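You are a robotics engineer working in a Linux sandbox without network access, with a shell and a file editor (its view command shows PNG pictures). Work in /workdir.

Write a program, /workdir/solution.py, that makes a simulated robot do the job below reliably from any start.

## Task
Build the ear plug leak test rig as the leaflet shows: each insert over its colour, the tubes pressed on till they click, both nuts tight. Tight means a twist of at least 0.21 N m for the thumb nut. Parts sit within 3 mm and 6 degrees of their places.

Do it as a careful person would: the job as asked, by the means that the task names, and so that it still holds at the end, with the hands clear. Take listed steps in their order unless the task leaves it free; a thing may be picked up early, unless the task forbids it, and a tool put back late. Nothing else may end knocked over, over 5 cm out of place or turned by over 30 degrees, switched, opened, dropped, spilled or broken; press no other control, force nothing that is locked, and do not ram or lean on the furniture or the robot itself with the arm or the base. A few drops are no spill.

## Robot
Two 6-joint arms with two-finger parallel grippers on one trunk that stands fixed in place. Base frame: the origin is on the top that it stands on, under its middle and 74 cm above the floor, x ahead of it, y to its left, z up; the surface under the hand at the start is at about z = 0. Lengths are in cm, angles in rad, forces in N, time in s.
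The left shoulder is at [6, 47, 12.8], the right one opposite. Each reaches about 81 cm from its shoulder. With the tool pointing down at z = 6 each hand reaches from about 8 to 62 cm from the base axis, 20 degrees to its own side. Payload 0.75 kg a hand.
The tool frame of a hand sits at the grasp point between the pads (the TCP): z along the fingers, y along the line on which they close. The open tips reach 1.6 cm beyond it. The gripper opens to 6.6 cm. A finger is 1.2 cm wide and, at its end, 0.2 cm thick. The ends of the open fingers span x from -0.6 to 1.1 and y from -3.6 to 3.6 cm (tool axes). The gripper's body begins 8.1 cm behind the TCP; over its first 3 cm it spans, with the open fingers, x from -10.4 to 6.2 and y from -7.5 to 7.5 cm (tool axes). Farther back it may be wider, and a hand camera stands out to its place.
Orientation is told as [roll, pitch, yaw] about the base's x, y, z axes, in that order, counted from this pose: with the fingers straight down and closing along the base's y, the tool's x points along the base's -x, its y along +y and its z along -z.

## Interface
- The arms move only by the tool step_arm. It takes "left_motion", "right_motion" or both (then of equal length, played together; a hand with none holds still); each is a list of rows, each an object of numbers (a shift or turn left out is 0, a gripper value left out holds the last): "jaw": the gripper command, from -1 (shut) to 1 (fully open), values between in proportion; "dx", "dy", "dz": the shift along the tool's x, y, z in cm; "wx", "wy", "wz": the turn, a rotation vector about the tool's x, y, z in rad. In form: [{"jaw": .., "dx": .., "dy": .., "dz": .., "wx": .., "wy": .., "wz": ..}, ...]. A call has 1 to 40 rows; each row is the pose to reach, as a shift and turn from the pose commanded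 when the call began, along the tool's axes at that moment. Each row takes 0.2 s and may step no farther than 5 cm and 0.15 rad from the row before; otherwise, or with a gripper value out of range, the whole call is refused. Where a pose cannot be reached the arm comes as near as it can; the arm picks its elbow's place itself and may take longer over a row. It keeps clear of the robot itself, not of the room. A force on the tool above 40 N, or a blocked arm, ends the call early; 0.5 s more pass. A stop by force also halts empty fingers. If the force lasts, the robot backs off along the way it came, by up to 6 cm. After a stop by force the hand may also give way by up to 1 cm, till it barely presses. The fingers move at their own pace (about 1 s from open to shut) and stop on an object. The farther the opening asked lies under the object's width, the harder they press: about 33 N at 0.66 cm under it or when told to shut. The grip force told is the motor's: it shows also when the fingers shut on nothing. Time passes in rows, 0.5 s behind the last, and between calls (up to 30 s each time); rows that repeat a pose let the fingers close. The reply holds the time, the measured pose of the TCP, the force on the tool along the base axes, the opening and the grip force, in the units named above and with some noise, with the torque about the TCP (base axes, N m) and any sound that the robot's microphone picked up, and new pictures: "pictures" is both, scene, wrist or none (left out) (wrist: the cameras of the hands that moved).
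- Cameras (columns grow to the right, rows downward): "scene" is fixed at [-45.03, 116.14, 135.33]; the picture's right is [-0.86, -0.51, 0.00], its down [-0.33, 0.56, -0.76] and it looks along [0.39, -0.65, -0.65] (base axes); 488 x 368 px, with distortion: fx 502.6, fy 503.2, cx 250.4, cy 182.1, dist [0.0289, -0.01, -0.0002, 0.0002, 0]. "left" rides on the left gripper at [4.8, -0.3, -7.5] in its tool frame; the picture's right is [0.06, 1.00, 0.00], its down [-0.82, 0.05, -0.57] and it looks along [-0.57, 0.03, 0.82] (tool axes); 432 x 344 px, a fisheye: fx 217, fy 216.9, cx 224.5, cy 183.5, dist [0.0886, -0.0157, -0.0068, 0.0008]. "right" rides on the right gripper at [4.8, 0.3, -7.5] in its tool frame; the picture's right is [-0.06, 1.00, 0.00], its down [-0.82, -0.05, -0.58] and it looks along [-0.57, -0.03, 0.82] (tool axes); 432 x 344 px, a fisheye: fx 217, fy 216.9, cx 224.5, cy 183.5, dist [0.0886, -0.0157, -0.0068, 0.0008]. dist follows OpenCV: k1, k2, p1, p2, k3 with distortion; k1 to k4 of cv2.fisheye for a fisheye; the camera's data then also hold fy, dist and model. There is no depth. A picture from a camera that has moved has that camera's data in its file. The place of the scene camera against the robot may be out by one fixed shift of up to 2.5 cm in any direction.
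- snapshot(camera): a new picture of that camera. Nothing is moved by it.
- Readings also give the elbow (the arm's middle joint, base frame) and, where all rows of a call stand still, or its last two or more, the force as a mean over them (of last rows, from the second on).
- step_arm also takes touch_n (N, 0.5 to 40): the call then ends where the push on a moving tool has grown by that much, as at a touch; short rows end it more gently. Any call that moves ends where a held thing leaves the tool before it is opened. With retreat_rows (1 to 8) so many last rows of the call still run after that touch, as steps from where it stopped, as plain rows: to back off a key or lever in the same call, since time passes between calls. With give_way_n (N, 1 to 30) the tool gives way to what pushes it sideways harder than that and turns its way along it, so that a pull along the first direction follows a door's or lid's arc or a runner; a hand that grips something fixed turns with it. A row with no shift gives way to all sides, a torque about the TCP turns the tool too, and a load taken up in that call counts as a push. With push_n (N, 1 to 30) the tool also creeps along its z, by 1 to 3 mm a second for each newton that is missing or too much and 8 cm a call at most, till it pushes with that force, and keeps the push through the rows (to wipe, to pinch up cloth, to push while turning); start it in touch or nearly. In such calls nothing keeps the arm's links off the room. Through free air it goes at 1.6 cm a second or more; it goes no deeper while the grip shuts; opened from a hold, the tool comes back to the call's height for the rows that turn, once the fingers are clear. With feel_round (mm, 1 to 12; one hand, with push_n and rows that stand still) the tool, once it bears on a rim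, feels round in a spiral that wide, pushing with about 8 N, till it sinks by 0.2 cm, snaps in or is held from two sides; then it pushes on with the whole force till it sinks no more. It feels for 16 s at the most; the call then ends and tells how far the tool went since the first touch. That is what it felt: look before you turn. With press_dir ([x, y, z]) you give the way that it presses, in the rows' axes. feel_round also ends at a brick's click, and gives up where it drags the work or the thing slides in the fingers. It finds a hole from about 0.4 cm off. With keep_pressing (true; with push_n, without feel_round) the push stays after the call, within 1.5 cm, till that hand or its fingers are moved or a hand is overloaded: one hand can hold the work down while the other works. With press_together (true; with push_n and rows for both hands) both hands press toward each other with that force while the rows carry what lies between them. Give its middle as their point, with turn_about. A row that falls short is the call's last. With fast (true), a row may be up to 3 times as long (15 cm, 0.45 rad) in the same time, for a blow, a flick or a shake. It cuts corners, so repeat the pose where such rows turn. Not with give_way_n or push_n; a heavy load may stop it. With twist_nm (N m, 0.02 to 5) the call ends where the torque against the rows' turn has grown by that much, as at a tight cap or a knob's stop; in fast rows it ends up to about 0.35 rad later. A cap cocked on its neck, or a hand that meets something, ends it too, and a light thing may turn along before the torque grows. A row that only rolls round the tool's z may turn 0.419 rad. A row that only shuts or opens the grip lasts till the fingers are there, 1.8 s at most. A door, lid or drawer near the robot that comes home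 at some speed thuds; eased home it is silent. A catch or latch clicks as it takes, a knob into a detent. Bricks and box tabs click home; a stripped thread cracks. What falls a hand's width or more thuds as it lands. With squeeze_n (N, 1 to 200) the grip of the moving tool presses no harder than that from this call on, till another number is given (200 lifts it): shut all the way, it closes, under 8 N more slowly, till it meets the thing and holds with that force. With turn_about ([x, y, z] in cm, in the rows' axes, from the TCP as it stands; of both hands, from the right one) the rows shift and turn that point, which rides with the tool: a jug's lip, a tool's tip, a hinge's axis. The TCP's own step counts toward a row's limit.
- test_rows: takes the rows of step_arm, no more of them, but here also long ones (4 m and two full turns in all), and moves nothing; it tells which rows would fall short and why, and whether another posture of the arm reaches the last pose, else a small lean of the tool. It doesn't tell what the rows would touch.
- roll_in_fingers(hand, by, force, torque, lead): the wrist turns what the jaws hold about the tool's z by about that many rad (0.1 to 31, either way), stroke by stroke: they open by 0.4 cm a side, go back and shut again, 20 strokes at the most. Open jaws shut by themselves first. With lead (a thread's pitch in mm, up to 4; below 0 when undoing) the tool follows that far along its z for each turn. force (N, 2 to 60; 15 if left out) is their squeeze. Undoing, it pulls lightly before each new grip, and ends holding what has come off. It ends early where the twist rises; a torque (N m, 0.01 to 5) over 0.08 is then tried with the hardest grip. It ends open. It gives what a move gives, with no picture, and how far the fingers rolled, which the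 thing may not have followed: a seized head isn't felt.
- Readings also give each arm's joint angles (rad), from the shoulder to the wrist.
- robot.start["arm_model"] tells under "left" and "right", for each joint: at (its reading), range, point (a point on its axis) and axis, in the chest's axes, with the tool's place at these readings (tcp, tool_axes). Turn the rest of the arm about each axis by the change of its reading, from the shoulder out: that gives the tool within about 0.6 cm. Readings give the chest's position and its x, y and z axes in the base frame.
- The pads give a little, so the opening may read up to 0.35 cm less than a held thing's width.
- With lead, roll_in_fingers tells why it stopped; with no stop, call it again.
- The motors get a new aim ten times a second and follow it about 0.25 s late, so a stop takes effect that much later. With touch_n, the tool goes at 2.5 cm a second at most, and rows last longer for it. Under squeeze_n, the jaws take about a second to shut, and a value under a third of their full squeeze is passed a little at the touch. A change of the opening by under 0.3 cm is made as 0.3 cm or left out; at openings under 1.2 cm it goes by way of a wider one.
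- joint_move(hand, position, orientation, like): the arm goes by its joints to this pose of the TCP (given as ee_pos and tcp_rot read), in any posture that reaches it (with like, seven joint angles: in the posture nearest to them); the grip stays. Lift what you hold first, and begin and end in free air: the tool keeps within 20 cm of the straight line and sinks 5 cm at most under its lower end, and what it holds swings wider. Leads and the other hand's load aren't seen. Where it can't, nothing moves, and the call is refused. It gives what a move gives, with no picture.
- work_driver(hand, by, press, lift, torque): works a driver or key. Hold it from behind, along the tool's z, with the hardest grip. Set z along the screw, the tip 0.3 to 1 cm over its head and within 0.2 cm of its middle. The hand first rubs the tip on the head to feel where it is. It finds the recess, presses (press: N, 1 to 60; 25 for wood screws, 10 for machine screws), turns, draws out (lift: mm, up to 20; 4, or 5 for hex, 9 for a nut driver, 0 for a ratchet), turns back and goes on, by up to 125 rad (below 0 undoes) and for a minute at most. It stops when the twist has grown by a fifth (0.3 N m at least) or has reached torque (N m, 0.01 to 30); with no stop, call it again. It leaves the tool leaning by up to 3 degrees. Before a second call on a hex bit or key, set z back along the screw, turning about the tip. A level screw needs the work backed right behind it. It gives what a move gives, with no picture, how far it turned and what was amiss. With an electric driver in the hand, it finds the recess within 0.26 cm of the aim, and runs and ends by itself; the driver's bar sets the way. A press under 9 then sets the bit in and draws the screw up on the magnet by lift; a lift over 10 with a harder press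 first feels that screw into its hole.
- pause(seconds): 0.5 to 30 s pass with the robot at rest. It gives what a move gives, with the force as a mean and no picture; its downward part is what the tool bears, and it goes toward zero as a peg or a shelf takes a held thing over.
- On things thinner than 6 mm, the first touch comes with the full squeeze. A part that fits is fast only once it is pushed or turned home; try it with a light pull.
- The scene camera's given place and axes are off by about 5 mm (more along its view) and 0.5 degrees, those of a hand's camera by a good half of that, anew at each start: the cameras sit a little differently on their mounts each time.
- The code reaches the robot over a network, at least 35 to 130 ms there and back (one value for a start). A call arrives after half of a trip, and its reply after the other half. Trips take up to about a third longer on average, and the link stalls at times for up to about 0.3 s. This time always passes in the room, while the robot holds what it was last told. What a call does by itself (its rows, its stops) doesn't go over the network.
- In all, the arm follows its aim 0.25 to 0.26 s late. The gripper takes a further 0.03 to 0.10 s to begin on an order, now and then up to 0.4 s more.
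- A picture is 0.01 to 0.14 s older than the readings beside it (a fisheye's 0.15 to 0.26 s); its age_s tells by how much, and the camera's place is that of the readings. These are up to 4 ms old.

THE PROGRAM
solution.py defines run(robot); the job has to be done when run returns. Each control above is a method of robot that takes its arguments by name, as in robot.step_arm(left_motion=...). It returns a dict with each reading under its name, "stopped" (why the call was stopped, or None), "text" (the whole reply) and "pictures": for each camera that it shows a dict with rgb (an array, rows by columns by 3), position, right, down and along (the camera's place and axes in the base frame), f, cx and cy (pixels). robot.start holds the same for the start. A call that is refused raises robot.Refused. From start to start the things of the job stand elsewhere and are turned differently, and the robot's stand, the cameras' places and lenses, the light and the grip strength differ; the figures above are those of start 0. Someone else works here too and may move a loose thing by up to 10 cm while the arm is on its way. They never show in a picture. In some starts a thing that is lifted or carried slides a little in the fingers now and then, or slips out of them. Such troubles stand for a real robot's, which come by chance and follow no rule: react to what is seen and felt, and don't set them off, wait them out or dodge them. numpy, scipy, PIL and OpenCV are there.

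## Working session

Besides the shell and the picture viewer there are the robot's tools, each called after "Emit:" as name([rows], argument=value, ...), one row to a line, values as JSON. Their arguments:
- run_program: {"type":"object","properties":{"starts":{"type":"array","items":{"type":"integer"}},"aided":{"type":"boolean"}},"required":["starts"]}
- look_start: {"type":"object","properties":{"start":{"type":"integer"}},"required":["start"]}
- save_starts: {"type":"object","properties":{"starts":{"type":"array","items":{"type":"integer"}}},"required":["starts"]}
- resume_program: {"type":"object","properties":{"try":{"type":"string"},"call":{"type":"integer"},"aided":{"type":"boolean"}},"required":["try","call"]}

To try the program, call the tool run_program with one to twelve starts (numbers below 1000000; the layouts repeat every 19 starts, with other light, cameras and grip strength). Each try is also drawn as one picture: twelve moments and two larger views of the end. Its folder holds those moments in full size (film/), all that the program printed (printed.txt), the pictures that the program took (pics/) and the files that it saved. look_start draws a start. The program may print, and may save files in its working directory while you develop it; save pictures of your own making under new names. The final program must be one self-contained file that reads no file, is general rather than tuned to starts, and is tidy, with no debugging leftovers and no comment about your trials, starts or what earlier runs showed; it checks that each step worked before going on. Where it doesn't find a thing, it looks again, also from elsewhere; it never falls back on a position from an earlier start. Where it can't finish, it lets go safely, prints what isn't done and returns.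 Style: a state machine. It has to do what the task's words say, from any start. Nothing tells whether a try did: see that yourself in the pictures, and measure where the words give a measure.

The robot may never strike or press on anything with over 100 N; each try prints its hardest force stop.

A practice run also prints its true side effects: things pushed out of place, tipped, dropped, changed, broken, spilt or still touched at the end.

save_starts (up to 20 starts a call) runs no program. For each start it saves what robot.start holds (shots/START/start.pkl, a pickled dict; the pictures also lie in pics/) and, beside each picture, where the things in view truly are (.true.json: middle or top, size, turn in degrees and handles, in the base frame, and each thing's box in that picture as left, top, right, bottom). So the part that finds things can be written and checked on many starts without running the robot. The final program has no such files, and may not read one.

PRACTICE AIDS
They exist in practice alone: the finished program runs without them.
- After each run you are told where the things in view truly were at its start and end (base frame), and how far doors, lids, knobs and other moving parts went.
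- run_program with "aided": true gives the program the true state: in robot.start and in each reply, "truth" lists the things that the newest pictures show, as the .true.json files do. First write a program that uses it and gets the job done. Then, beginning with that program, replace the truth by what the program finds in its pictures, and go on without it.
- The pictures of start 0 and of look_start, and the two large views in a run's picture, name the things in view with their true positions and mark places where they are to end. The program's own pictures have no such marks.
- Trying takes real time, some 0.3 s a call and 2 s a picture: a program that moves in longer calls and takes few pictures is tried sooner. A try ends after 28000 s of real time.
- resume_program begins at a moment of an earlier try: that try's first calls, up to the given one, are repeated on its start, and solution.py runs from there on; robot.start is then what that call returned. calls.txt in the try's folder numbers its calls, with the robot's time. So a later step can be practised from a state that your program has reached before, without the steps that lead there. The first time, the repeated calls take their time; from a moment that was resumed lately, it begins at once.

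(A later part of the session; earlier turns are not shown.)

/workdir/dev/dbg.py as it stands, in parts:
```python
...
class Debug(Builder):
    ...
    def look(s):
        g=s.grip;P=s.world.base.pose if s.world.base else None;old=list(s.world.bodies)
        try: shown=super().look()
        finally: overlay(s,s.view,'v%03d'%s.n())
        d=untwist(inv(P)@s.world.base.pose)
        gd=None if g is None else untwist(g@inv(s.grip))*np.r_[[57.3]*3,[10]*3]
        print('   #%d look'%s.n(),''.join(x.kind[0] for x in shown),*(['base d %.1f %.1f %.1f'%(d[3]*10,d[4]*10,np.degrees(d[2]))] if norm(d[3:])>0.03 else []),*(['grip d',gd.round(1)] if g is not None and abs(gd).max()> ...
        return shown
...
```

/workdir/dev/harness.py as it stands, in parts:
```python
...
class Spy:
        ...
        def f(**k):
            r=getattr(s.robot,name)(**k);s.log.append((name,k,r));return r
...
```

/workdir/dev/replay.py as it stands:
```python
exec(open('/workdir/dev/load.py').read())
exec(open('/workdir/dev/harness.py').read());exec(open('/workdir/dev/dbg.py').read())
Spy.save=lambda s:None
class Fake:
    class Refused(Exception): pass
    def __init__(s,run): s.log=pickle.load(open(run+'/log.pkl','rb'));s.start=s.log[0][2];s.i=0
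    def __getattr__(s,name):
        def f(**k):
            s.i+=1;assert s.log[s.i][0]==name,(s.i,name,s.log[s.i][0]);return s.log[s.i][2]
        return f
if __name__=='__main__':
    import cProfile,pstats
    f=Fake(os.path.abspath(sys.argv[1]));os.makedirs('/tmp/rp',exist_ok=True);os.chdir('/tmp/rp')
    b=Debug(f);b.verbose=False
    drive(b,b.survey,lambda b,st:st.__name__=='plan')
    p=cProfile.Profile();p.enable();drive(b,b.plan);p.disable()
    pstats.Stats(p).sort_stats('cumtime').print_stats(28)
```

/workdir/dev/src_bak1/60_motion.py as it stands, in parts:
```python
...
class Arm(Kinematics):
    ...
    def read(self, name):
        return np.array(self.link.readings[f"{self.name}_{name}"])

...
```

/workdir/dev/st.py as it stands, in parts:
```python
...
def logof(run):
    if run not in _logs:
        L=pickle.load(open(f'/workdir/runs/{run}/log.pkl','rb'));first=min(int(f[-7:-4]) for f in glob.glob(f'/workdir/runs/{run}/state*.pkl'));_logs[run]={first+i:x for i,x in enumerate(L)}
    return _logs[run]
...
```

Emit:
run_program(starts=[38,39,40,43,44,46,47,48])

```text
start 38: the program ran to its end; ended at 1655 s after 761 calls; force stops 0; side effects: none; picture: runs/046_start38/film.png
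truly, at the start (base frame, cm): leak rig base middle [32.3, -1.0, 9.5], turned -80.0 degrees; drip tray middle [17.8, 3.5, 1.3], turned -78.0 degrees; deck plate middle [35.0, 16.0, 0.5], turned 0.0 degrees; canal insert middle [6.1, -7.5, 2.2], turned -169.0 degrees; canal insert middle [27.0, -17.4, 2.2], turned -14.0 degrees; canal insert middle [36.4, 26.8, 2.2], turned -58.0 degrees; clamp bar middle [41.6, -35.2, 0.6], turned 74.0 degrees; water tube middle [45.5, 7.4, 1.5], turned 37.0 degrees; water tube middle [45.1, -2.0, 1.5], turned -97.0 degrees; water tube middle [17.5, -37.2, 1.5], turned 165.0 degrees; thumb nut middle [29.2, 24.5, 0.8], turned 117.0 degrees; thumb nut middle [12.8, 17.3, 0.8], turned -146.0 degrees; teal swim shirt middle [33.3, 62.0, 3.0], its own corners (two of the hem, then the upper outer ends) [[25.6, 64.1, 0.2], [32.2, 59.1, 0.5], [32.1, 53.4, 0.1], [27.8, 70.9, 0.1]], the middle of its top edge [43.2, 59.5, 0.9], 18% lying open
truly, at the end (base frame, cm): leak rig base middle [32.2, -1.0, 9.5], turned -81.0 degrees; drip tray middle [32.2, -1.2, 2.9], turned -80.0 degrees; deck plate middle [32.2, -1.1, 6.1], turned 99.0 degrees; canal insert middle [31.4, 4.1, 7.8], turned -144.0 degrees; canal insert middle [32.2, -1.1, 7.8], turned -1.0 degrees; canal insert middle [33.1, -6.2, 7.8], turned -68.0 degrees; clamp bar middle [32.2, -1.0, 16.4], turned 100.0 degrees; water tube middle [32.2, -1.1, 11.8], turned -59.0 degrees; water tube middle [33.1, -6.2, 11.8], turned 24.0 degrees; water tube middle [31.4, 4.1, 11.8], turned -140.0 degrees; thumb nut middle [33.8, -10.7, 17.7], turned 73.0 degrees; thumb nut middle [30.6, 8.6, 17.7], turned 175.0 degrees; teal swim shirt middle [33.3, 62.0, 3.0], its own corners (two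 of the hem, then the upper outer ends) [[25.6, 64.1, 0.2], [32.2, 59.1, 0.5], [32.1, 53.4, 0.1], [27.8, 70.9, 0.1]], the middle of its top edge [43.2, 59.5, 0.9], 18% lying open
left 0 real 1672 s

start 39: the program ran to its end; ended at 841 s after 301 calls; force stops 0; side effects: leak tray is still touched; picture: runs/046_start39/film.png
truly, at the start (base frame, cm): leak rig base middle [36.8, -4.9, 9.5], turned -90.0 degrees; drip tray middle [18.8, -11.3, 1.3], turned -71.0 degrees; deck plate middle [40.7, 20.8, 0.5], turned 86.0 degrees; canal insert middle [18.7, 4.0, 2.2], turned 42.0 degrees; canal insert middle [45.2, -39.1, 2.2], turned 29.0 degrees; canal insert middle [27.9, 12.6, 2.2], turned 75.0 degrees; clamp bar middle [23.8, -27.9, 0.6], turned -22.0 degrees; water tube middle [21.2, -41.9, 1.5], turned 3.0 degrees; water tube middle [43.9, -23.6, 1.5], turned -32.0 degrees; water tube middle [33.4, -45.3, 1.5], turned -111.0 degrees; thumb nut middle [45.9, -8.2, 0.8], turned -51.0 degrees; thumb nut middle [18.8, 19.7, 0.8], turned 36.0 degrees; leak rig leaflet middle [60.4, -9.0, 13.3], turned -90.0 degrees
truly, at the end (base frame, cm): leak rig base middle [38.1, -6.4, 9.5], turned -83.0 degrees; drip tray middle [11.7, -12.0, 1.6], turned 0.0 degrees; deck plate middle [40.7, 20.8, 0.5], turned 86.0 degrees; canal insert middle [18.7, 4.0, 2.2], turned 42.0 degrees; canal insert middle [45.2, -39.1, 2.2], turned 29.0 degrees; canal insert middle [27.9, 12.6, 2.2], turned 75.0 degrees; clamp bar middle [23.8, -27.9, 0.6], turned -22.0 degrees; water tube middle [21.2, -41.9, 1.5], turned 3.0 degrees; water tube middle [43.9, -23.6, 1.5], turned -32.0 degrees; water tube middle [33.4, -45.3, 1.5], turned -111.0 degrees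; thumb nut middle [45.9, -8.2, 0.8], turned -51.0 degrees; thumb nut middle [18.8, 19.7, 0.8], turned 36.0 degrees; teal swim shirt middle [33.3, 57.0, 3.0], its own corners (two of the hem, then the upper outer ends) [[25.6, 59.1, 0.2], [32.2, 54.1, 0.5], [32.1, 48.4, 0.1], [27.8, 65.9, 0.1]], the middle of its top edge [43.1, 54.5, 0.9], 18% lying open; leak rig leaflet middle [60.4, -9.0, 13.3], turned -90.0 degrees
left 14 real 787 s
#42 approach tray: the part is not where it was
#74 seat tray: the part does not show in the hand
#93 seat tray: the part is blocked
#120 carry tray: the part has slid in the fingers, or its place has moved
#137 seat tray: the way is out of reach
#175 seat tray: the part does not show in the hand
#180 carry tray: the part has slid in the fingers, or its place has moved
#198 seat tray: the part is blocked
#216 seat tray: the part is blocked
#234 seat tray: the part is blocked
#252 seat tray: the part is blocked
#269 give_up tray: the part is blocked

start 40: the program ran to its end; ended at 1876 s after 834 calls; force stops 0; side effects: none; picture: runs/046_start40/film.png
truly, at the start (base frame, cm): leak rig base middle [28.0, -4.0, 9.5], turned -90.0 degrees; drip tray middle [13.9, 4.0, 1.3], turned 46.0 degrees; deck plate middle [30.2, 20.3, 0.5], turned -19.0 degrees; canal insert middle [11.5, -15.1, 2.2], turned 68.0 degrees; canal insert middle [27.1, -37.4, 2.2], turned -77.0 degrees; canal insert middle [13.9, 24.3, 2.2], turned 111.0 degrees; clamp bar middle [28.3, -26.3, 0.6], turned -8.0 degrees; water tube middle [5.2, -25.0, 1.5], turned 164.0 degrees; water tube middle [37.6, -2.0, 1.5], turned -56.0 degrees; water tube middle [37.3, -16.2, 1.5], turned 136.0 degrees; thumb nut middle [2.5, 13.9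, 0.8], turned 80.0 degrees; thumb nut middle [37.5, 10.0, 0.8], turned -15.0 degrees; teal swim shirt middle [28.3, 62.0, 3.0], its own corners (two of the hem, then the upper outer ends) [[20.6, 64.1, 0.2], [27.2, 59.1, 0.5], [27.1, 53.4, 0.1], [22.8, 70.9, 0.1]], the middle of its top edge [38.2, 59.5, 0.9], 18% lying open
truly, at the end (base frame, cm): leak rig base middle [31.1, -2.0, 9.5], turned -91.0 degrees; drip tray middle [31.2, -1.8, 2.9], turned 89.0 degrees; deck plate middle [31.1, -2.0, 6.1], turned -91.0 degrees; canal insert middle [31.2, 3.2, 7.8], turned -24.0 degrees; canal insert middle [31.1, -2.0, 7.8], turned -45.0 degrees; canal insert middle [31.0, -7.2, 7.8], turned -173.0 degrees; clamp bar middle [31.1, -2.0, 16.4], turned 89.0 degrees; water tube middle [31.2, 3.2, 11.8], turned -167.0 degrees; water tube middle [31.0, -7.2, 11.8], turned 13.0 degrees; water tube middle [31.1, -2.0, 11.8], turned -121.0 degrees; thumb nut middle [31.3, 7.8, 17.8], turned -125.0 degrees; thumb nut middle [30.9, -11.8, 17.7], turned -115.0 degrees; teal swim shirt middle [28.3, 62.0, 3.0], its own corners (two of the hem, then the upper outer ends) [[20.6, 64.1, 0.2], [27.2, 59.1, 0.5], [27.1, 53.4, 0.1], [22.8, 70.9, 0.1]], the middle of its top edge [38.2, 59.5, 0.9], 18% lying open
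left 4 real 1663 s
#130 approach insert: the part is not where it was
#668 run_down nut: the arm has stopped (stopped in row 17 (right hand): the held thing le
#682 run_down nut: the arm has stopped (stopped in row 8 (right hand): the held thing lef
#696 run_down nut: the arm has stopped (stopped in row 6 (right hand): the held thing lef
#709 run_down nut: the arm has stopped (stopped in row 12 (right hand): the held thing le
#710 recover nut: the arm has stopped (stopped (right hand): the held thing left the too
#725 run_down nut: the arm has stopped (stopped in row 7 (right hand): the held thing lef
#738 run_down nut: the arm has stopped (stopped in row 7 (right hand): the held thing lef
#755 run_down nut: the arm has stopped (stopped in row 12 (right hand): the held thing le
#769 check nut: the part is not in its place
#781 grasp nut: the arm has stopped (stopped in row 12 (right hand): the held thing le
#833 search nut: the brass nut is nowhere to be seen

start 43: the program ran to its end; ended at 1579 s after 578 calls; force stops 2, the hardest at 42 N; side effects: none; picture: runs/046_start43/film.png
truly, at the start (base frame, cm): leak rig base middle [27.7, -1.4, 9.5], turned 89.0 degrees; drip tray middle [18.3, -0.3, 1.3], turned -89.0 degrees; deck plate middle [15.1, 32.0, 0.5], turned -167.0 degrees; canal insert middle [26.6, -40.6, 2.2], turned 175.0 degrees; canal insert middle [21.7, -28.0, 2.2], turned 11.0 degrees; canal insert middle [40.1, 20.8, 2.2], turned -159.0 degrees; clamp bar middle [10.6, -18.7, 0.6], turned -170.0 degrees; water tube middle [35.5, -37.1, 1.5], turned -20.0 degrees; water tube middle [38.1, 0.2, 1.5], turned -72.0 degrees; water tube middle [38.8, -10.1, 1.5], turned -62.0 degrees; thumb nut middle [7.8, -6.0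, 0.8], turned 151.0 degrees; thumb nut middle [22.9, 18.0, 0.8], turned 97.0 degrees; teal swim shirt middle [28.3, 62.0, 3.0], its own corners (two of the hem, then the upper outer ends) [[20.6, 64.1, 0.2], [27.2, 59.1, 0.5], [27.1, 53.4, 0.1], [22.8, 70.9, 0.1]], the middle of its top edge [38.1, 59.5, 0.9], 18% lying open; leak rig leaflet middle [55.2, -8.4, 13.3], turned -90.0 degrees
truly, at the end (base frame, cm): leak rig base middle [27.7, -1.4, 9.5], turned 89.0 degrees; drip tray middle [27.7, -1.5, 2.9], turned -91.0 degrees; deck plate middle [27.7, -1.3, 6.1], turned 89.0 degrees; canal insert middle [27.5, -6.5, 7.8], turned -149.0 degrees; canal insert middle [29.9, 23.3, 1.9], turned -54.0 degrees; canal insert middle [27.8, 3.8, 7.8], turned -147.0 degrees; clamp bar middle [10.6, -18.7, 0.6], turned -170.0 degrees; water tube middle [27.5, -6.5, 11.8], turned -137.0 degrees; water tube middle [42.7, -0.7, 1.5], turned 69.0 degrees; water tube middle [27.7, -1.5, 10.6], turned 58.0 degrees; thumb nut middle [7.8, -6.0, 0.8], turned 151.0 degrees; thumb nut middle [22.9, 18.0, 0.8], turned 97.0 degrees; teal swim shirt middle [28.3, 62.0, 3.0], its own corners (two of the hem, then the upper outer ends) [[20.6, 64.1, 0.2], [27.2, 59.1, 0.5], [27.1, 53.4, 0.1], [22.8, 70.9, 0.1]], the middle of its top edge [38.1, 59.5, 0.9], 18% lying open
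left 8 real 1402 s
#319 find_rig tube: the base is nowhere to be seen
#331 find_rig tube: the base is nowhere to be seen
#343 find_rig tube: the base is nowhere to be seen
#369 check tube: the part is not in its place
#435 check tube: the part is not in its place
#475 seat tube: the arm has stopped (stopped in row 13 (right hand): the force on the 
#481 seat tube: the part does not show in the hand
#487 seat tube: the arm has stopped (stopped in row 13 (right hand): the force on the 
#527 check tube: the part is not in its place
#536 approach tube: the part is not where it was
#577 check tube: the part is not in its place

start 44: the program ran to its end; ended at 1919 s after 944 calls; force stops 0; side effects: none; picture: runs/046_start44/film.png
truly, at the start (base frame, cm): leak rig base middle [33.4, -13.7, 9.5], turned 150.0 degrees; drip tray middle [11.1, -10.5, 1.3], turned -99.0 degrees; deck plate middle [33.8, 29.4, 0.5], turned 5.0 degrees; canal insert middle [34.0, 8.9, 2.2], turned -141.0 degrees; canal insert middle [19.4, -30.7, 2.2], turned -144.0 degrees; canal insert middle [34.0, 17.0, 2.2], turned 138.0 degrees; clamp bar middle [36.2, -41.0, 0.6], turned -87.0 degrees; water tube middle [28.0, -31.8, 1.5], turned -38.0 degrees; water tube middle [44.2, -9.3, 1.5], turned 145.0 degrees; water tube middle [45.1, 6.5, 1.5], turned -96.0 degrees; thumb nut middle [42.2, 16.7, 0.8], turned -38.0 degrees; thumb nut middle [21.9, 13.9, 0.8], turned -58.0 degrees; leak rig leaflet middle [60.4, -9.0, 13.3], turned -90.0 degrees
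truly, at the end (base frame, cm): leak rig base middle [33.1, -14.1, 9.5], turned 149.0 degrees; drip tray middle [33.2, -14.2, 2.9], turned 149.0 degrees; deck plate middle [33.1, -14.1, 6.1], turned 149.0 degrees; canal insert middle [37.5, -16.8, 7.8], turned 117.0 degrees; canal insert middle [33.1, -14.1, 7.8], turned -1.0 degrees; canal insert middle [28.6, -11.5, 7.8], turned -113.0 degrees; clamp bar middle [33.1, -14.2, 16.4], turned 149.0 degrees; water tube middle [33.1, -14.1, 11.8], turned 119.0 degrees; water tube middle [28.6, -11.5, 11.8], turned -139.0 degrees; water tube middle [37.5, -16.8, 11.8], turned 12.0 degrees; thumb nut middle [24.7, -9.1, 17.7], turned -129.0 degrees; thumb nut middle [41.5, -19.1, 17.7], turned 174.0 degrees; teal swim shirt middle [33.3, 57.0, 3.0], its own corners (two of the hem, then the upper outer ends) [[25.6, 59.1, 0.2], [32.2, 54.1, 0.5], [32.1, 48.4, 0.1], [27.8, 65.9, 0.1]], the middle of its top edge [43.1, 54.5, 0.9], 18% lying open
left 0 real 1872 s
#222 seat deck: the part does not go in
#684 grasp nut: the arm has stopped (stopped in row 10 (left hand): the held thing lef

start 46: the program ran to its end; ended at 1708 s after 784 calls; force stops 0; side effects: none; picture: runs/046_start46/film.png
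truly, at the start (base frame, cm): leak rig base middle [31.9, -7.9, 9.5], turned -88.0 degrees; drip tray middle [22.5, -9.0, 1.3], turned -90.0 degrees; deck plate middle [26.2, 11.2, 0.5], turned 8.0 degrees; canal insert middle [42.8, -17.2, 2.2], turned -153.0 degrees; canal insert middle [38.9, -26.4, 2.2], turned -15.0 degrees; canal insert middle [27.9, 24.5, 2.2], turned 68.0 degrees; clamp bar middle [34.4, -38.4, 0.6], turned -9.0 degrees; water tube middle [27.4, -27.4, 1.5], turned -51.0 degrees; water tube middle [11.4, -29.5, 1.5], turned 131.0 degrees; water tube middle [15.1, -22.4, 1.5], turned -80.0 degrees; thumb nut middle [13.4, -14.4, 0.8], turned -53.0 degrees; thumb nut middle [9.6, 6.2, 0.8], turned 91.0 degrees; teal swim shirt middle [33.3, 57.0, 3.0], its own corners (two of the hem, then the upper outer ends) [[25.6, 59.1, 0.2], [32.2, 54.1, 0.5], [32.1, 48.4, 0.1], [27.8, 65.9, 0.1]], the middle of its top edge [43.1, 54.5, 0.9], 18% lying open
truly, at the end (base frame, cm): leak rig base middle [32.3, -5.9, 9.5], turned -88.0 degrees; drip tray middle [32.1, -5.9, 2.9], turned -88.0 degrees; deck plate middle [32.3, -6.0, 6.1], turned 92.0 degrees; canal insert middle [32.1, -0.7, 7.8], turned 95.0 degrees; canal insert middle [32.3, -6.0, 7.8], turned 35.0 degrees; canal insert middle [32.4, -11.1, 7.8], turned 60.0 degrees; clamp bar middle [32.3, -5.8, 16.4], turned 92.0 degrees; water tube middle [32.4, -11.1, 11.8], turned 18.0 degrees; water tube middle [32.3, -6.0, 11.8], turned -117.0 degrees; water tube middle [32.1, -0.7, 11.8], turned 48.0 degrees; thumb nut middle [32.6, -15.7, 17.7], turned -121.0 degrees; thumb nut middle [31.9, 3.9, 17.7], turned -30.0 degrees; teal swim shirt middle [33.3, 57.0, 3.0], its own corners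 (two of the hem, then the upper outer ends) [[25.6, 59.1, 0.2], [32.2, 54.1, 0.5], [32.1, 48.4, 0.1], [27.8, 65.9, 0.1]], the middle of its top edge [43.1, 54.5, 0.9], 18% lying open
left 0 real 1714 s

start 47: the program ran to its end; ended at 1888 s after 841 calls; force stops 0; side effects: none; picture: runs/046_start47/film.png
truly, at the start (base frame, cm): leak rig base middle [27.1, -4.5, 9.5], turned -89.0 degrees; drip tray middle [16.4, -13.2, 1.3], turned -100.0 degrees; deck plate middle [33.6, 29.0, 0.5], turned -83.0 degrees; canal insert middle [29.8, -35.3, 2.2], turned 169.0 degrees; canal insert middle [-0.9, -15.7, 2.2], turned 7.0 degrees; canal insert middle [25.8, 14.0, 2.2], turned -164.0 degrees; clamp bar middle [44.9, -35.1, 0.6], turned 104.0 degrees; water tube middle [38.9, 5.7, 1.5], turned -18.0 degrees; water tube middle [12.8, -27.3, 1.5], turned -86.0 degrees; water tube middle [31.8, -27.3, 1.5], turned 148.0 degrees; thumb nut middle [-1.7, 7.8, 0.8], turned -173.0 degrees; thumb nut middle [12.5, 12.6, 0.8], turned -175.0 degrees; teal swim shirt middle [28.3, 62.0, 3.0], its own corners (two of the hem, then the upper outer ends) [[20.6, 64.1, 0.2], [27.2, 59.1, 0.5], [27.1, 53.4, 0.1], [22.8, 70.9, 0.1]], the middle of its top edge [38.2, 59.5, 0.9], 18% lying open
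truly, at the end (base frame, cm): leak rig base middle [27.1, -4.8, 9.5], turned -91.0 degrees; drip tray middle [27.2, -4.6, 2.9], turned -92.0 degrees; deck plate middle [27.1, -4.8, 6.1], turned -91.0 degrees; canal insert middle [27.2, 0.4, 7.8], turned 55.0 degrees; canal insert middle [27.1, -4.8, 7.8], turned 6.0 degrees; canal insert middle [27.1, -10.0, 7.8], turned 120.0 degrees; clamp bar middle [27.1, -4.7, 16.4], turned -91.0 degrees; water tube middle [27.1, -10.0, 11.8], turned 9.0 degrees; water tube middle [27.2, 0.4, 11.8], turned 27.0 degrees; water tube middle [27.1, -4.8, 11.8], turned -122.0 degrees; thumb nut middle [26.9, -14.5, 17.7], turned -36.0 degrees; thumb nut middle [27.3, 5.0, 17.7], turned 111.0 degrees; teal swim shirt middle [28.3, 62.0, 3.0], its own corners (two of the hem, then the upper outer ends) [[20.6, 64.1, 0.2], [27.2, 59.1, 0.5], [27.1, 53.4, 0.1], [22.8, 70.9, 0.1]], the middle of its top edge [38.2, 59.5, 0.9], 18% lying open
left 0 real 1826 s
#146 approach insert: the part is not where it was
#263 approach tube: the part is not where it was
#528 approach nut: the part is not where it was
#533 approach nut: the part is not where it was
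#543 approach nut: the part is not where it was
#548 approach nut: the part is not where it was
#553 approach nut: the part is not where it was
#563 approach nut: the part is not where it was
#568 approach nut: the part is not where it was
#584 grasp nut: the part does not show in the hand

start 48: the program ran to its end; ended at 1719 s after 789 calls; force stops 0; side effects: none; picture: runs/046_start48/film.png
truly, at the start (base frame, cm): leak rig base middle [28.8, 0.0, 9.5], turned -92.0 degrees; drip tray middle [13.6, -12.1, 1.3], turned 61.0 degrees; deck plate middle [31.0, 19.8, 0.5], turned -7.0 degrees; canal insert middle [20.7, -23.8, 2.2], turned 100.0 degrees; canal insert middle [20.2, -29.7, 2.2], turned -89.0 degrees; canal insert middle [9.5, 1.7, 2.2], turned -158.0 degrees; clamp bar middle [37.6, -29.2, 0.6], turned 1.0 degrees; water tube middle [17.7, 2.9, 1.5], turned 107.0 degrees; water tube middle [11.3, -26.9, 1.5], turned -68.0 degrees; water tube middle [41.1, -1.6, 1.5], turned -14.0 degrees; thumb nut middle [16.2, 9.2, 0.8], turned -164.0 degrees; thumb nut middle [33.8, 30.0, 0.8], turned -112.0 degrees; leak rig leaflet middle [55.4, -4.0, 13.3], turned -90.0 degrees
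truly, at the end (base frame, cm): leak rig base middle [28.6, 0.0, 9.5], turned -93.0 degrees; drip tray middle [28.7, 0.2, 2.9], turned 87.0 degrees; deck plate middle [28.6, 0.1, 6.1], turned -93.0 degrees; canal insert middle [28.9, 5.3, 7.8], turned 74.0 degrees; canal insert middle [28.6, 0.1, 7.8], turned -172.0 degrees; canal insert middle [28.4, -5.1, 7.8], turned -121.0 degrees; clamp bar middle [28.6, 0.0, 16.4], turned 87.0 degrees; water tube middle [28.4, -5.1, 11.8], turned -174.0 degrees; water tube middle [28.9, 5.3, 11.8], turned 27.0 degrees; water tube middle [28.6, 0.1, 11.8], turned -109.0 degrees; thumb nut middle [29.1, 9.8, 17.7], turned 90.0 degrees; thumb nut middle [28.2, -9.8, 17.7], turned 130.0 degrees; teal swim shirt middle [28.3, 62.0, 3.0], its own corners (two of the hem, then the upper outer ends) [[20.6, 64.1, 0.2], [27.2, 59.1, 0.5], [27.1, 53.4, 0.1], [22.8, 70.9, 0.1]], the middle of its top edge [38.2, 59.5, 0.9], 18% lying open
left 0 real 1718 s
```

```bash
cd /workdir; head -48 runs/046_start39/log.txt | cut -c1-170; cat dev/mont.py; ls runs/046_start39/v*.jpg | head -20 | xargs -n1 basename | tr '\n' ' '
```

```text
#0 t0/0 survey fit the tray at x = 0.0
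   unfound []
#39 t117/129 plan fit the tray at x = 0.0
#39 t117/129 choose fit the tray at x = 0.0
    right [ 18.82 -11.33   1.3 ] cost 0.7 1.6 tilt -14 h 5.5 10.6 
#39 t117/131 approach fit the tray at x = 0.0
   #42 look bin GONE Body(kind='tray', tone='grey', pose=array([[  0.33,   0.94,   0.  ,  18.82],
       [ -0.94,   0.33,   0.  , -11.33],
       [  0.  ,   0.  ,   1.  ,   0.  ],
       [  0.  ,   0.  ,   0.  ,   1.  ]]), seat=None, sightings=[])
SETBACK Setback (fit the tray at x = 0.0): the part is not where it was
#42 t142/144 recover fit the tray at x = 0.0
   #44 look bin
#44 t146/146 plan fit the tray at x = 0.0
#44 t146/146 search fit the tray at x = 0.0
#44 t146/147 plan fit the tray at x = 0.0
#44 t146/147 choose fit the tray at x = 0.0
    right [ 28.17 -11.49   1.3 ] cost 2.6 1.6 tilt -14 h 5.5 10.6 
#44 t146/148 approach fit the tray at x = 0.0
   #48 look bbtint
#48 t160/156 grasp fit the tray at x = 0.0
   #57 look bbin grip d [ 0.  -0.9 -0.1 -0.4 -1.2  1.6]
#57 t182/170 carry fit the tray at x = 0.0
   #60 look b grip d [-0.3  0.5 -0.4  0.  -0.6 -1.5]
   #62 look lin miss [[3.42, -2.31, 10.72], [2.69, -2.31, 10.59]] Fz -2.1
#62 t203/193 seat fit the tray at x = 0.0
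   #74 look bdn base d -1.5 0.8 1.1 UNSEEN miss [[-0.34, -0.2, 0.89], [2.37, -0.19, 1.09]] Fz 7.0
SETBACK Setback (fit the tray at x = 0.0): the part does not show in the hand
#74 t219/209 recover fit the tray at x = 0.0
   #77 look li UNSEEN miss [[-4.68, 2.21, 17.3], [-0.76, 2.22, 17.33]] Fz 2.1
#77 t232/222 plan fit the tray at x = 0.0
#77 t232/222 reroute fit the tray at x = 0.0
    right [ 28.11 -11.52   1.3 ] cost 2.6 0.7 tilt -14 h 5.5 5.5 [ 18. -10.]
#77 t232/223 carry fit the tray at x = 0.0
   #79 look  UNSEEN miss [[-4.3, -2.75, 5.25], [-3.56, -2.01, 5.3]] Fz -1.7
#79 t242/232 seat fit the tray at x = 0.0
   #86 look  UNSEEN miss [[-0.39, 2.36, 0.42], [-0.38, 2.36, 0.5]] Fz 1.2
   #89 look  UNSEEN miss [[0.35, 0.82, 0.42], [0.44, 0.91, 0.53]] Fz 0.1
   #92 look  UNSEEN miss [[0.05, 1.46, 0.37], [0.25, 1.66, 0.46]] Fz -0.6
SETBACK Setback (fit the tray at x = 0.0): the part is blocked
#93 t279/262 recover fit the tray at x = 0.0
   #95 look  grip d [ 0.7 16.6  1.8 -5.2  0.6  3.8] miss [[1.18, 0.06, 8.31], [2.25, -8.26, 3.84]] Fz -2.3
#95 t284/268 plan fit the tray at x = 0.0
#95 t284/268 reroute fit the tray at x = 0.0
    right [ 28.11 -11.52   1.3 ] cost 2.6 0.7 tilt -31 h 5.5 5.5 [ 18. -10.]
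#95 t284/270 carry fit the tray at x = 0.0
   #97 look i miss [[-0.04, -1.43, 5.35], [0.26, -1.13, 5.31]] Fz -3.1
#97 t292/278 seat fit the tray at x = 0.0
import sys,cv2,numpy as np
def mont(files,out,cols=3,scale=1.0,rot=False):
    ims=[]
    for f in files:
        im=cv2.imread(f) if isinstance(f,str) else f
        if rot: im=im[::-1,::-1].copy()
        im=cv2.resize(im,(int(432*scale),int(344*scale)),interpolation=cv2.INTER_CUBIC)
        if isinstance(f,str): cv2.putText(im,f.split('/')[-1][:-4],(3,12),0,0.4,(0,255,255),1)
        ims.append(im)
    while len(ims)%cols: ims.append(np.zeros_like(ims[0]))
    cv2.imwrite(out,np.vstack([np.hstack(ims[i:i+cols]) for i in range(0,len(ims),cols)]))
if __name__=='__main__':
    mont(sys.argv[4:],sys.argv[1],int(sys.argv[2]),float(sys.argv[3]))
v042.jpg v044.jpg v048.jpg v057.jpg v060.jpg v062.jpg v074.jpg v077.jpg v079.jpg v086.jpg v089.jpg v092.jpg v095.jpg v097.jpg v106.jpg v110.jpg v118.jpg v120.jpg v121.jpg v123.jpg 
```

```bash
cd /workdir && sed -i "s/'GONE '+str(x) for/'GONE '+x.kind for/" dev/dbg.py && cd runs/046_start39 && python ../../dev/mont.py ../../dev/m.png 3 1.3 v048.jpg v057.jpg v062.jpg v074.jpg v077.jpg v095.jpg; cd ../..; python - <<'E'
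exec(open('/workdir/dev/st.py').read())
L=logof('046_start39')
for n in range(48,78):
    r=L[n][2];print(n,L[n][0][:5],r['right_ee_pos'],r['right_force'],r['right_torque'],r['right_gripper_width'],r['right_grasp_force'])
E
```

```text
48 step_ [28.08, -11.6, 8.11] [0.4, 0.8, -0.1] [0.02, 0.02, -0.01] 6.6 0.1
49 step_ [27.91, -11.65, 8.32] [2.5, 5.9, -1.2] [0.0, -0.04, 0.05] 6.0 0.1
50 step_ [28.1, -11.64, 5.72] [1.4, 1.4, 2.8] [-0.14, 0.12, 0.0] 6.0 0.1
51 step_ [28.1, -11.66, 3.72] [1.5, 1.6, 3.4] [-0.17, 0.13, 0.0] 6.0 0.0
52 step_ [28.04, -11.7, 3.0] [1.9, 2.1, 1.6] [-0.16, 0.13, -0.03] 6.0 0.0
53 step_ [28.0, -11.77, 2.58] [-0.8, -1.0, 1.4] [-0.14, 0.11, -0.02] 6.0 0.0
54 step_ [27.93, -11.69, 2.58] [-1.9, -3.5, -3.3] [0.08, -0.1, 0.03] 4.23 32.9
55 step_ [26.89, -12.22, 3.24] [3.8, 6.0, -1.7] [-0.21, 0.03, 0.01] 4.23 32.7
56 step_ [26.76, -12.38, 8.15] [0.3, -0.8, -4.1] [0.12, -0.12, 0.03] 4.23 32.5
57 step_ [26.8, -12.44, 8.24] [-0.1, -1.1, -1.0] [0.03, 0.02, 0.0] 4.23 32.8
58 step_ [46.04, -11.11, 19.34] [1.6, 1.0, 2.5] [0.08, -0.15, -0.03] 4.22 32.1
59 step_ [43.8, -12.48, 14.74] [1.1, 1.3, 1.0] [0.11, -0.06, -0.02] 4.22 32.6
60 step_ [43.78, -12.49, 14.74] [0.0, 0.2, -0.2] [0.0, 0.17, 0.06] 4.22 32.3
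61 step_ [37.06, -5.46, 14.84] [9.9, 7.9, 1.4] [-0.08, 0.07, 0.28] 4.22 32.0
62 step_ [37.02, -5.45, 14.88] [3.5, 1.1, -2.1] [0.16, -0.12, 0.22] 4.22 32.7
63 step_ [36.98, -5.32, 5.75] [5.5, 3.0, 4.4] [-0.43, 0.2, 0.31] 4.22 31.9
64 joint [36.99, -5.32, 5.2] [4.9, 1.8, 4.6] [-0.43, 0.25, 0.4] 4.22 32.7
65 joint [36.99, -5.31, 5.18] [-0.6, -5.4, 1.9] [0.36, -0.17, 0.31] 4.22 32.2
66 joint [36.99, -5.31, 5.18] [4.9, 0.5, 9.3] [0.2, 0.05, 0.45] 4.22 32.9
67 joint [36.99, -5.31, 5.17] [3.0, -2.6, 7.7] [0.23, -0.18, 0.41] 4.22 32.3
68 joint [36.98, -5.31, 5.17] [4.0, -1.8, 8.1] [0.18, -0.16, 0.4] 4.22 31.5
69 joint [36.98, -5.31, 5.17] [7.3, 0.4, 9.5] [0.04, 0.07, 0.54] 4.22 32.4
70 joint [36.98, -5.31, 5.17] [7.3, 0.8, 12.1] [-0.1, 0.14, 0.56] 4.22 32.9
71 joint [36.98, -5.25, 5.19] [9.1, 1.4, 16.5] [-0.35, 0.12, 0.53] 4.22 32.6
72 joint [36.98, -5.25, 5.19] [6.7, -1.1, 18.3] [-0.22, 0.1, 0.47] 4.22 32.5
73 joint [36.99, -5.22, 5.18] [6.8, 0.2, 20.6] [-0.28, 0.17, 0.47] 4.22 32.3
74 step_ [37.01, -5.19, 5.17] [5.4, -1.2, 7.0] [-0.04, 0.08, 0.4] 4.22 32.4
75 step_ [36.48, -4.96, 19.33] [-6.9, -7.7, -5.1] [0.2, -0.11, -0.01] 4.22 32.7
76 step_ [36.45, -4.82, 21.43] [-6.3, -7.1, -5.2] [0.17, -0.07, -0.05] 4.22 32.7
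77 step_ [36.63, -4.88, 21.53] [5.8, 6.9, 2.1] [-0.12, 0.08, 0.04] 4.22 32.3
```

View /workdir/dev/m.png

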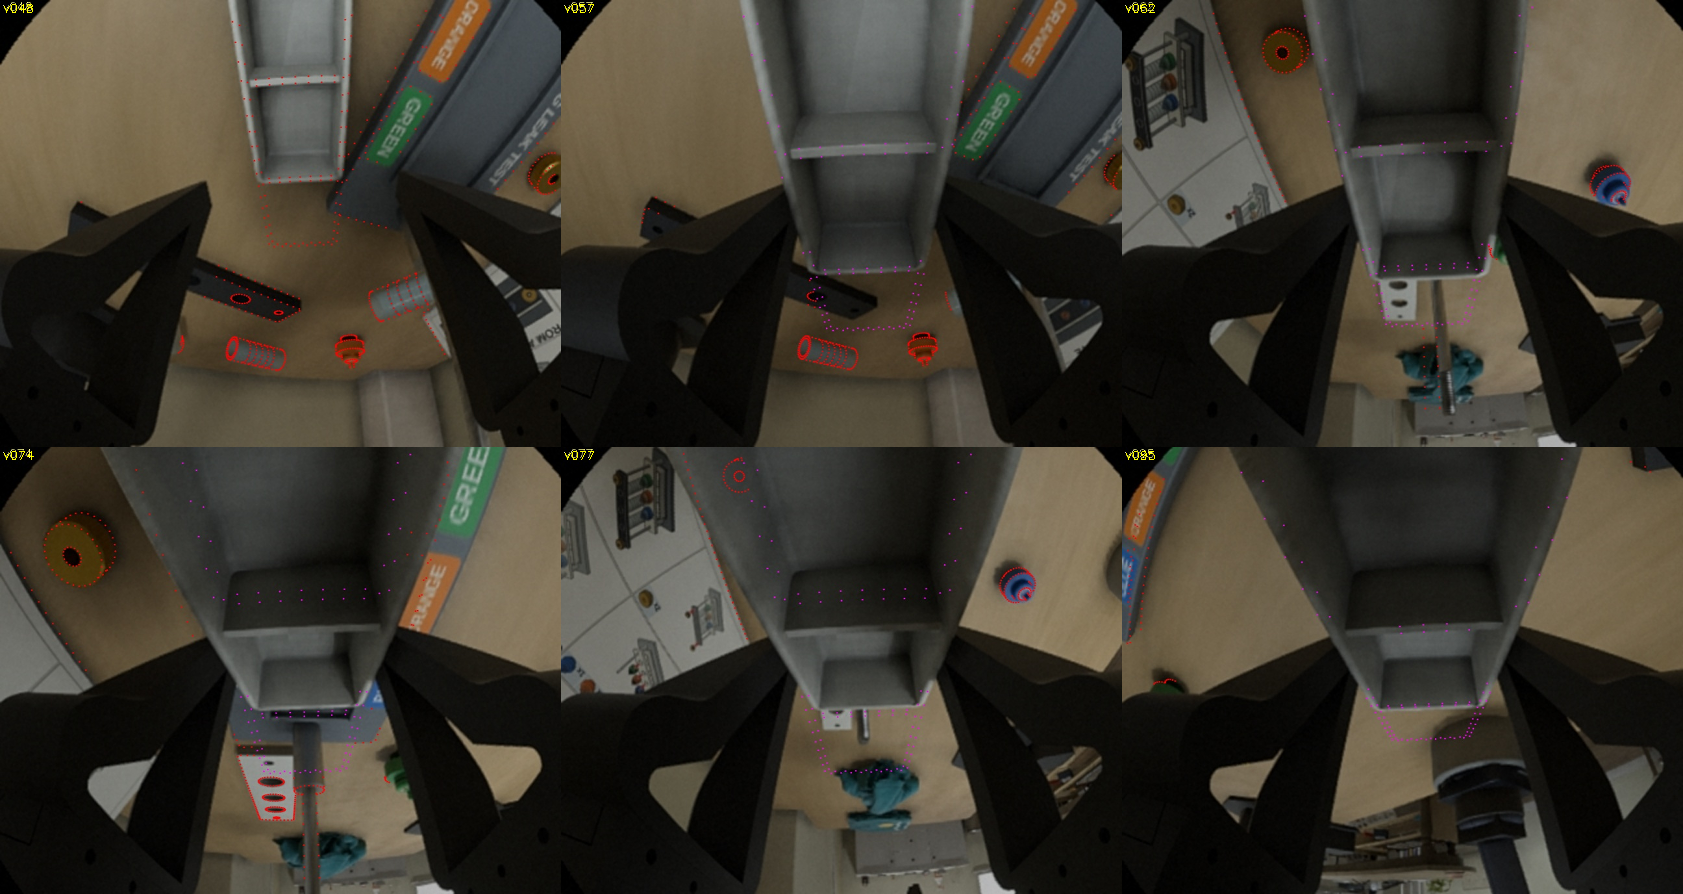

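```bash
cd /workdir && grep -n -A40 "^#6[0-4][0-9].* grasp fit the nut at x = 9.8" runs/046_start40/log.txt | cut -c1-200 | head -48; python - <<'E'
exec(open('/workdir/dev/st.py').read())
L=logof('046_start40')
for n in list(range(655,670))+list(range(776,783)):
    r=L[n][2];print(n,L[n][0][:5],L[n][1].get('squeeze_n'),r['right_ee_pos'],r['right_force'],r['right_torque'],r['right_gripper_width'],r['right_grasp_force'],r['stopped'])
E
grep -B6 -A8 "held thing" runs/046_start44/log.txt | cut -c1-220 | tail -18
```

```text
655 step_ None [27.8, -13.25, 19.76] [-0.7, -0.3, -1.4] [0.03, -0.02, 0.01] 4.52 0.0 None
656 step_ None [27.81, -13.24, 19.78] [-0.7, 0.2, -1.2] [0.02, -0.06, -0.02] 4.52 0.0 None
657 joint None [27.84, -13.24, 19.8] [3.3, 5.2, 2.2] [0.03, 0.04, 0.01] 4.52 0.0 None
658 joint None [27.84, -13.26, 19.8] [2.9, 5.5, 0.2] [0.02, 0.04, -0.01] 4.52 0.0 None
659 joint None [27.86, -13.27, 19.8] [5.3, 6.0, 2.2] [-0.06, 0.12, 0.03] 4.52 0.0 None
660 joint None [27.78, -13.25, 19.76] [-1.3, -1.0, -0.2] [0.08, -0.07, 0.01] 4.52 0.1 None
661 joint None [27.8, -13.22, 19.62] [-1.4, -1.5, -0.1] [0.06, 0.0, -0.04] 4.52 0.0 None
662 step_ 12 [27.83, -13.24, 19.63] [-0.5, -0.5, -0.4] [0.01, 0.1, 0.02] 2.82 9.9 None
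663 step_ None [27.78, -13.24, 19.54] [1.6, 3.2, 0.5] [0.0, 0.05, 0.04] 2.82 10.0 None
664 step_ 200 [27.8, -13.25, 19.54] [0.3, 1.3, -0.6] [-0.02, 0.02, 0.0] 4.52 0.0 None
665 step_ None [27.84, -13.29, 19.57] [0.0, 0.2, -1.9] [0.11, -0.05, 0.03] 4.52 0.1 None
666 step_ None [27.83, -13.29, 19.59] [-0.8, -1.1, -1.3] [0.13, -0.07, 0.01] 4.52 0.0 None
667 step_ 12 [27.83, -13.24, 19.6] [0.5, 2.8, 1.0] [-0.13, 0.1, -0.04] 2.82 9.6 None
668 step_ None [27.69, -12.9, 19.62] [0.8, 1.4, 0.1] [-0.06, 0.12, 0.01] 2.42 9.8 stopped in row 17 (right hand): the held thing left the tool; the commanded pose is now the measured one
669 joint None [27.69, -12.88, 19.62] [3.1, 2.4, 2.6] [-0.08, 0.1, 0.02] 2.4 9.6 None
776 step_ None [30.15, -8.22, 23.06] [5.0, 8.5, 3.3] [-0.13, 0.02, -0.02] 4.5 0.0 None
777 step_ None [30.09, -8.1, 20.82] [4.7, 8.3, 3.5] [-0.08, 0.11, 0.02] 4.5 0.1 None
778 step_ None [30.15, -8.18, 20.58] [5.1, 8.2, 3.2] [-0.13, 0.11, 0.0] 4.5 0.0 None
779 step_ None [30.19, -8.22, 19.68] [0.7, 2.6, 2.7] [-0.07, 0.07, -0.01] 4.5 0.1 None
780 step_ 200 [30.11, -8.23, 19.7] [-1.9, -2.8, -9.3] [0.24, -0.09, -0.05] 2.77 33.0 None
781 step_ None [30.3, -8.24, 25.18] [2.7, 4.9, 3.8] [-0.08, 0.12, 0.01] 0.0 25.2 stopped in row 12 (right hand): the held thing left the tool; the commanded pose is now the measured one
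782 joint None [30.26, -8.34, 25.29] [-3.1, -6.0, -5.3] [0.14, -0.03, 0.01] 0.0 26.0 None
#673 t1470/1327 plan fit the nut at x = 9.8
#673 t1470/1327 choose fit the nut at x = 9.8
    left [43.25 15.77  0.83] cost 1.5 1.9 tilt -34 h 5.5 2.25 
#673 t1470/1329 approach fit the nut at x = 9.8
   #677 look ln
#677 t1487/1337 grasp fit the nut at x = 9.8
   #684 step_arm stopped in row 10 (left hand): the held thing left the tool; the commanded pose is now the measured one stopped in row 10 (left hand): the held thing left the tool; the commanded pose is now the measured
SETBACK Setback (fit the nut at x = 9.8): the arm has stopped (stopped in row 10 (left hand): the held thing left the tool; the commanded pose is now the measured one)
#684 t1502/1345 recover fit the nut at x = 9.8
   #689 look l
#689 t1510/1349 plan fit the nut at x = 9.8
#689 t1510/1349 search fit the nut at x = 9.8
#689 t1510/1351 plan fit the nut at x = 9.8
#689 t1510/1351 choose fit the nut at x = 9.8
    left [43.52 15.13  0.83] cost 1.5 1.9 tilt -34 h 5.5 2.25 
#689 t1510/1352 approach fit the nut at x = 9.8
```

```bash
cd /workdir && grep -n "" runs/046_start40/log.txt | sed -n '/run_down fit the nut at x = 9.8/,$p' | cut -c1-130 | head -24; grep -n "base d" runs/046_start40/log.txt | cut -c1-60 | tail; cd runs/046_start40; python - <<'E'
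import cv2,numpy as np,glob
F=[f for f in sorted(glob.glob('v*.jpg')) if 640<int(f[1:4])<700][:8];print(F)
cv2.imwrite('/workdir/dev/m.png',np.vstack([np.hstack([cv2.resize(cv2.imread(f)[130:520,230:680],None,fx=1,fy=1) for f in F[i:i+4]]) for i in(0,4) if len(F[i:i+4])==4]))
E
```

```text
261:#603 t1347/1253 run_down fit the nut at x = 9.8
262:   #608 look b base d -0.2 -0.3 -0.0
263:0.04    #619 look b base d -0.5 1.2 0.9
264:0.04    #626 look b base d 0.4 0.2 0.0
265:0.07    #636 look b base d 0.3 0.1 -0.1
266:0.03    #642 look b
267:0.05    #650 look b
268:0.02    #656 look b
269:0.04    #666 look b
270:   #668 step_arm stopped in row 17 (right hand): the held thing left the tool; the commanded pose is now the measured one stop
271:SETBACK Setback (fit the nut at x = 9.8): the arm has stopped (stopped in row 17 (right hand): the held thing left the tool; t
272:#668 t1480/1390 recover fit the nut at x = 9.8
273:   #673 look bl base d 7.4 10.5 -6.5
274:#673 t1490/1399 plan fit the nut at x = 9.8
275:#673 t1490/1399 check fit the nut at x = 9.8
276:#673 t1490/1399 run_down fit the nut at x = 9.8
277:   #678 look b
278:   #682 step_arm stopped in row 8 (right hand): the held thing left the tool; the commanded pose is now the measured one stopp
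279:SETBACK Setback (fit the nut at x = 9.8): the arm has stopped (stopped in row 8 (right hand): the held thing left the tool; th
280:#682 t1515/1419 recover fit the nut at x = 9.8
281:   #686 look bl base d -12.7 1.0 0.2
282:#686 t1522/1423 plan fit the nut at x = 9.8
283:#686 t1522/1423 check fit the nut at x = 9.8
284:#686 t1522/1424 run_down fit the nut at x = 9.8
285:   #690 look b base d -0.3 0.2 0.0
289:   #701 look bl base d -10.1 -1.6 -1.2
293:   #705 look b base d -0.4 0.2 0.0
300:   #714 look bl base d -6.7 7.4 3.2
304:   #718 look b base d 0.1 -0.5 0.1
308:   #730 look bl base d -11.1 1.5 0.4
316:   #743 look bl base d -10.9 1.3 0.4
320:   #747 look b base d -0.3 -0.1 0.0
324:   #760 look bl base d -6.2 6.4 2.3
328:   #766 look bl base d 0.2 -0.3 -0.0
['v642.jpg', 'v650.jpg', 'v656.jpg', 'v666.jpg', 'v673.jpg', 'v678.jpg', 'v686.jpg', 'v690.jpg']
```

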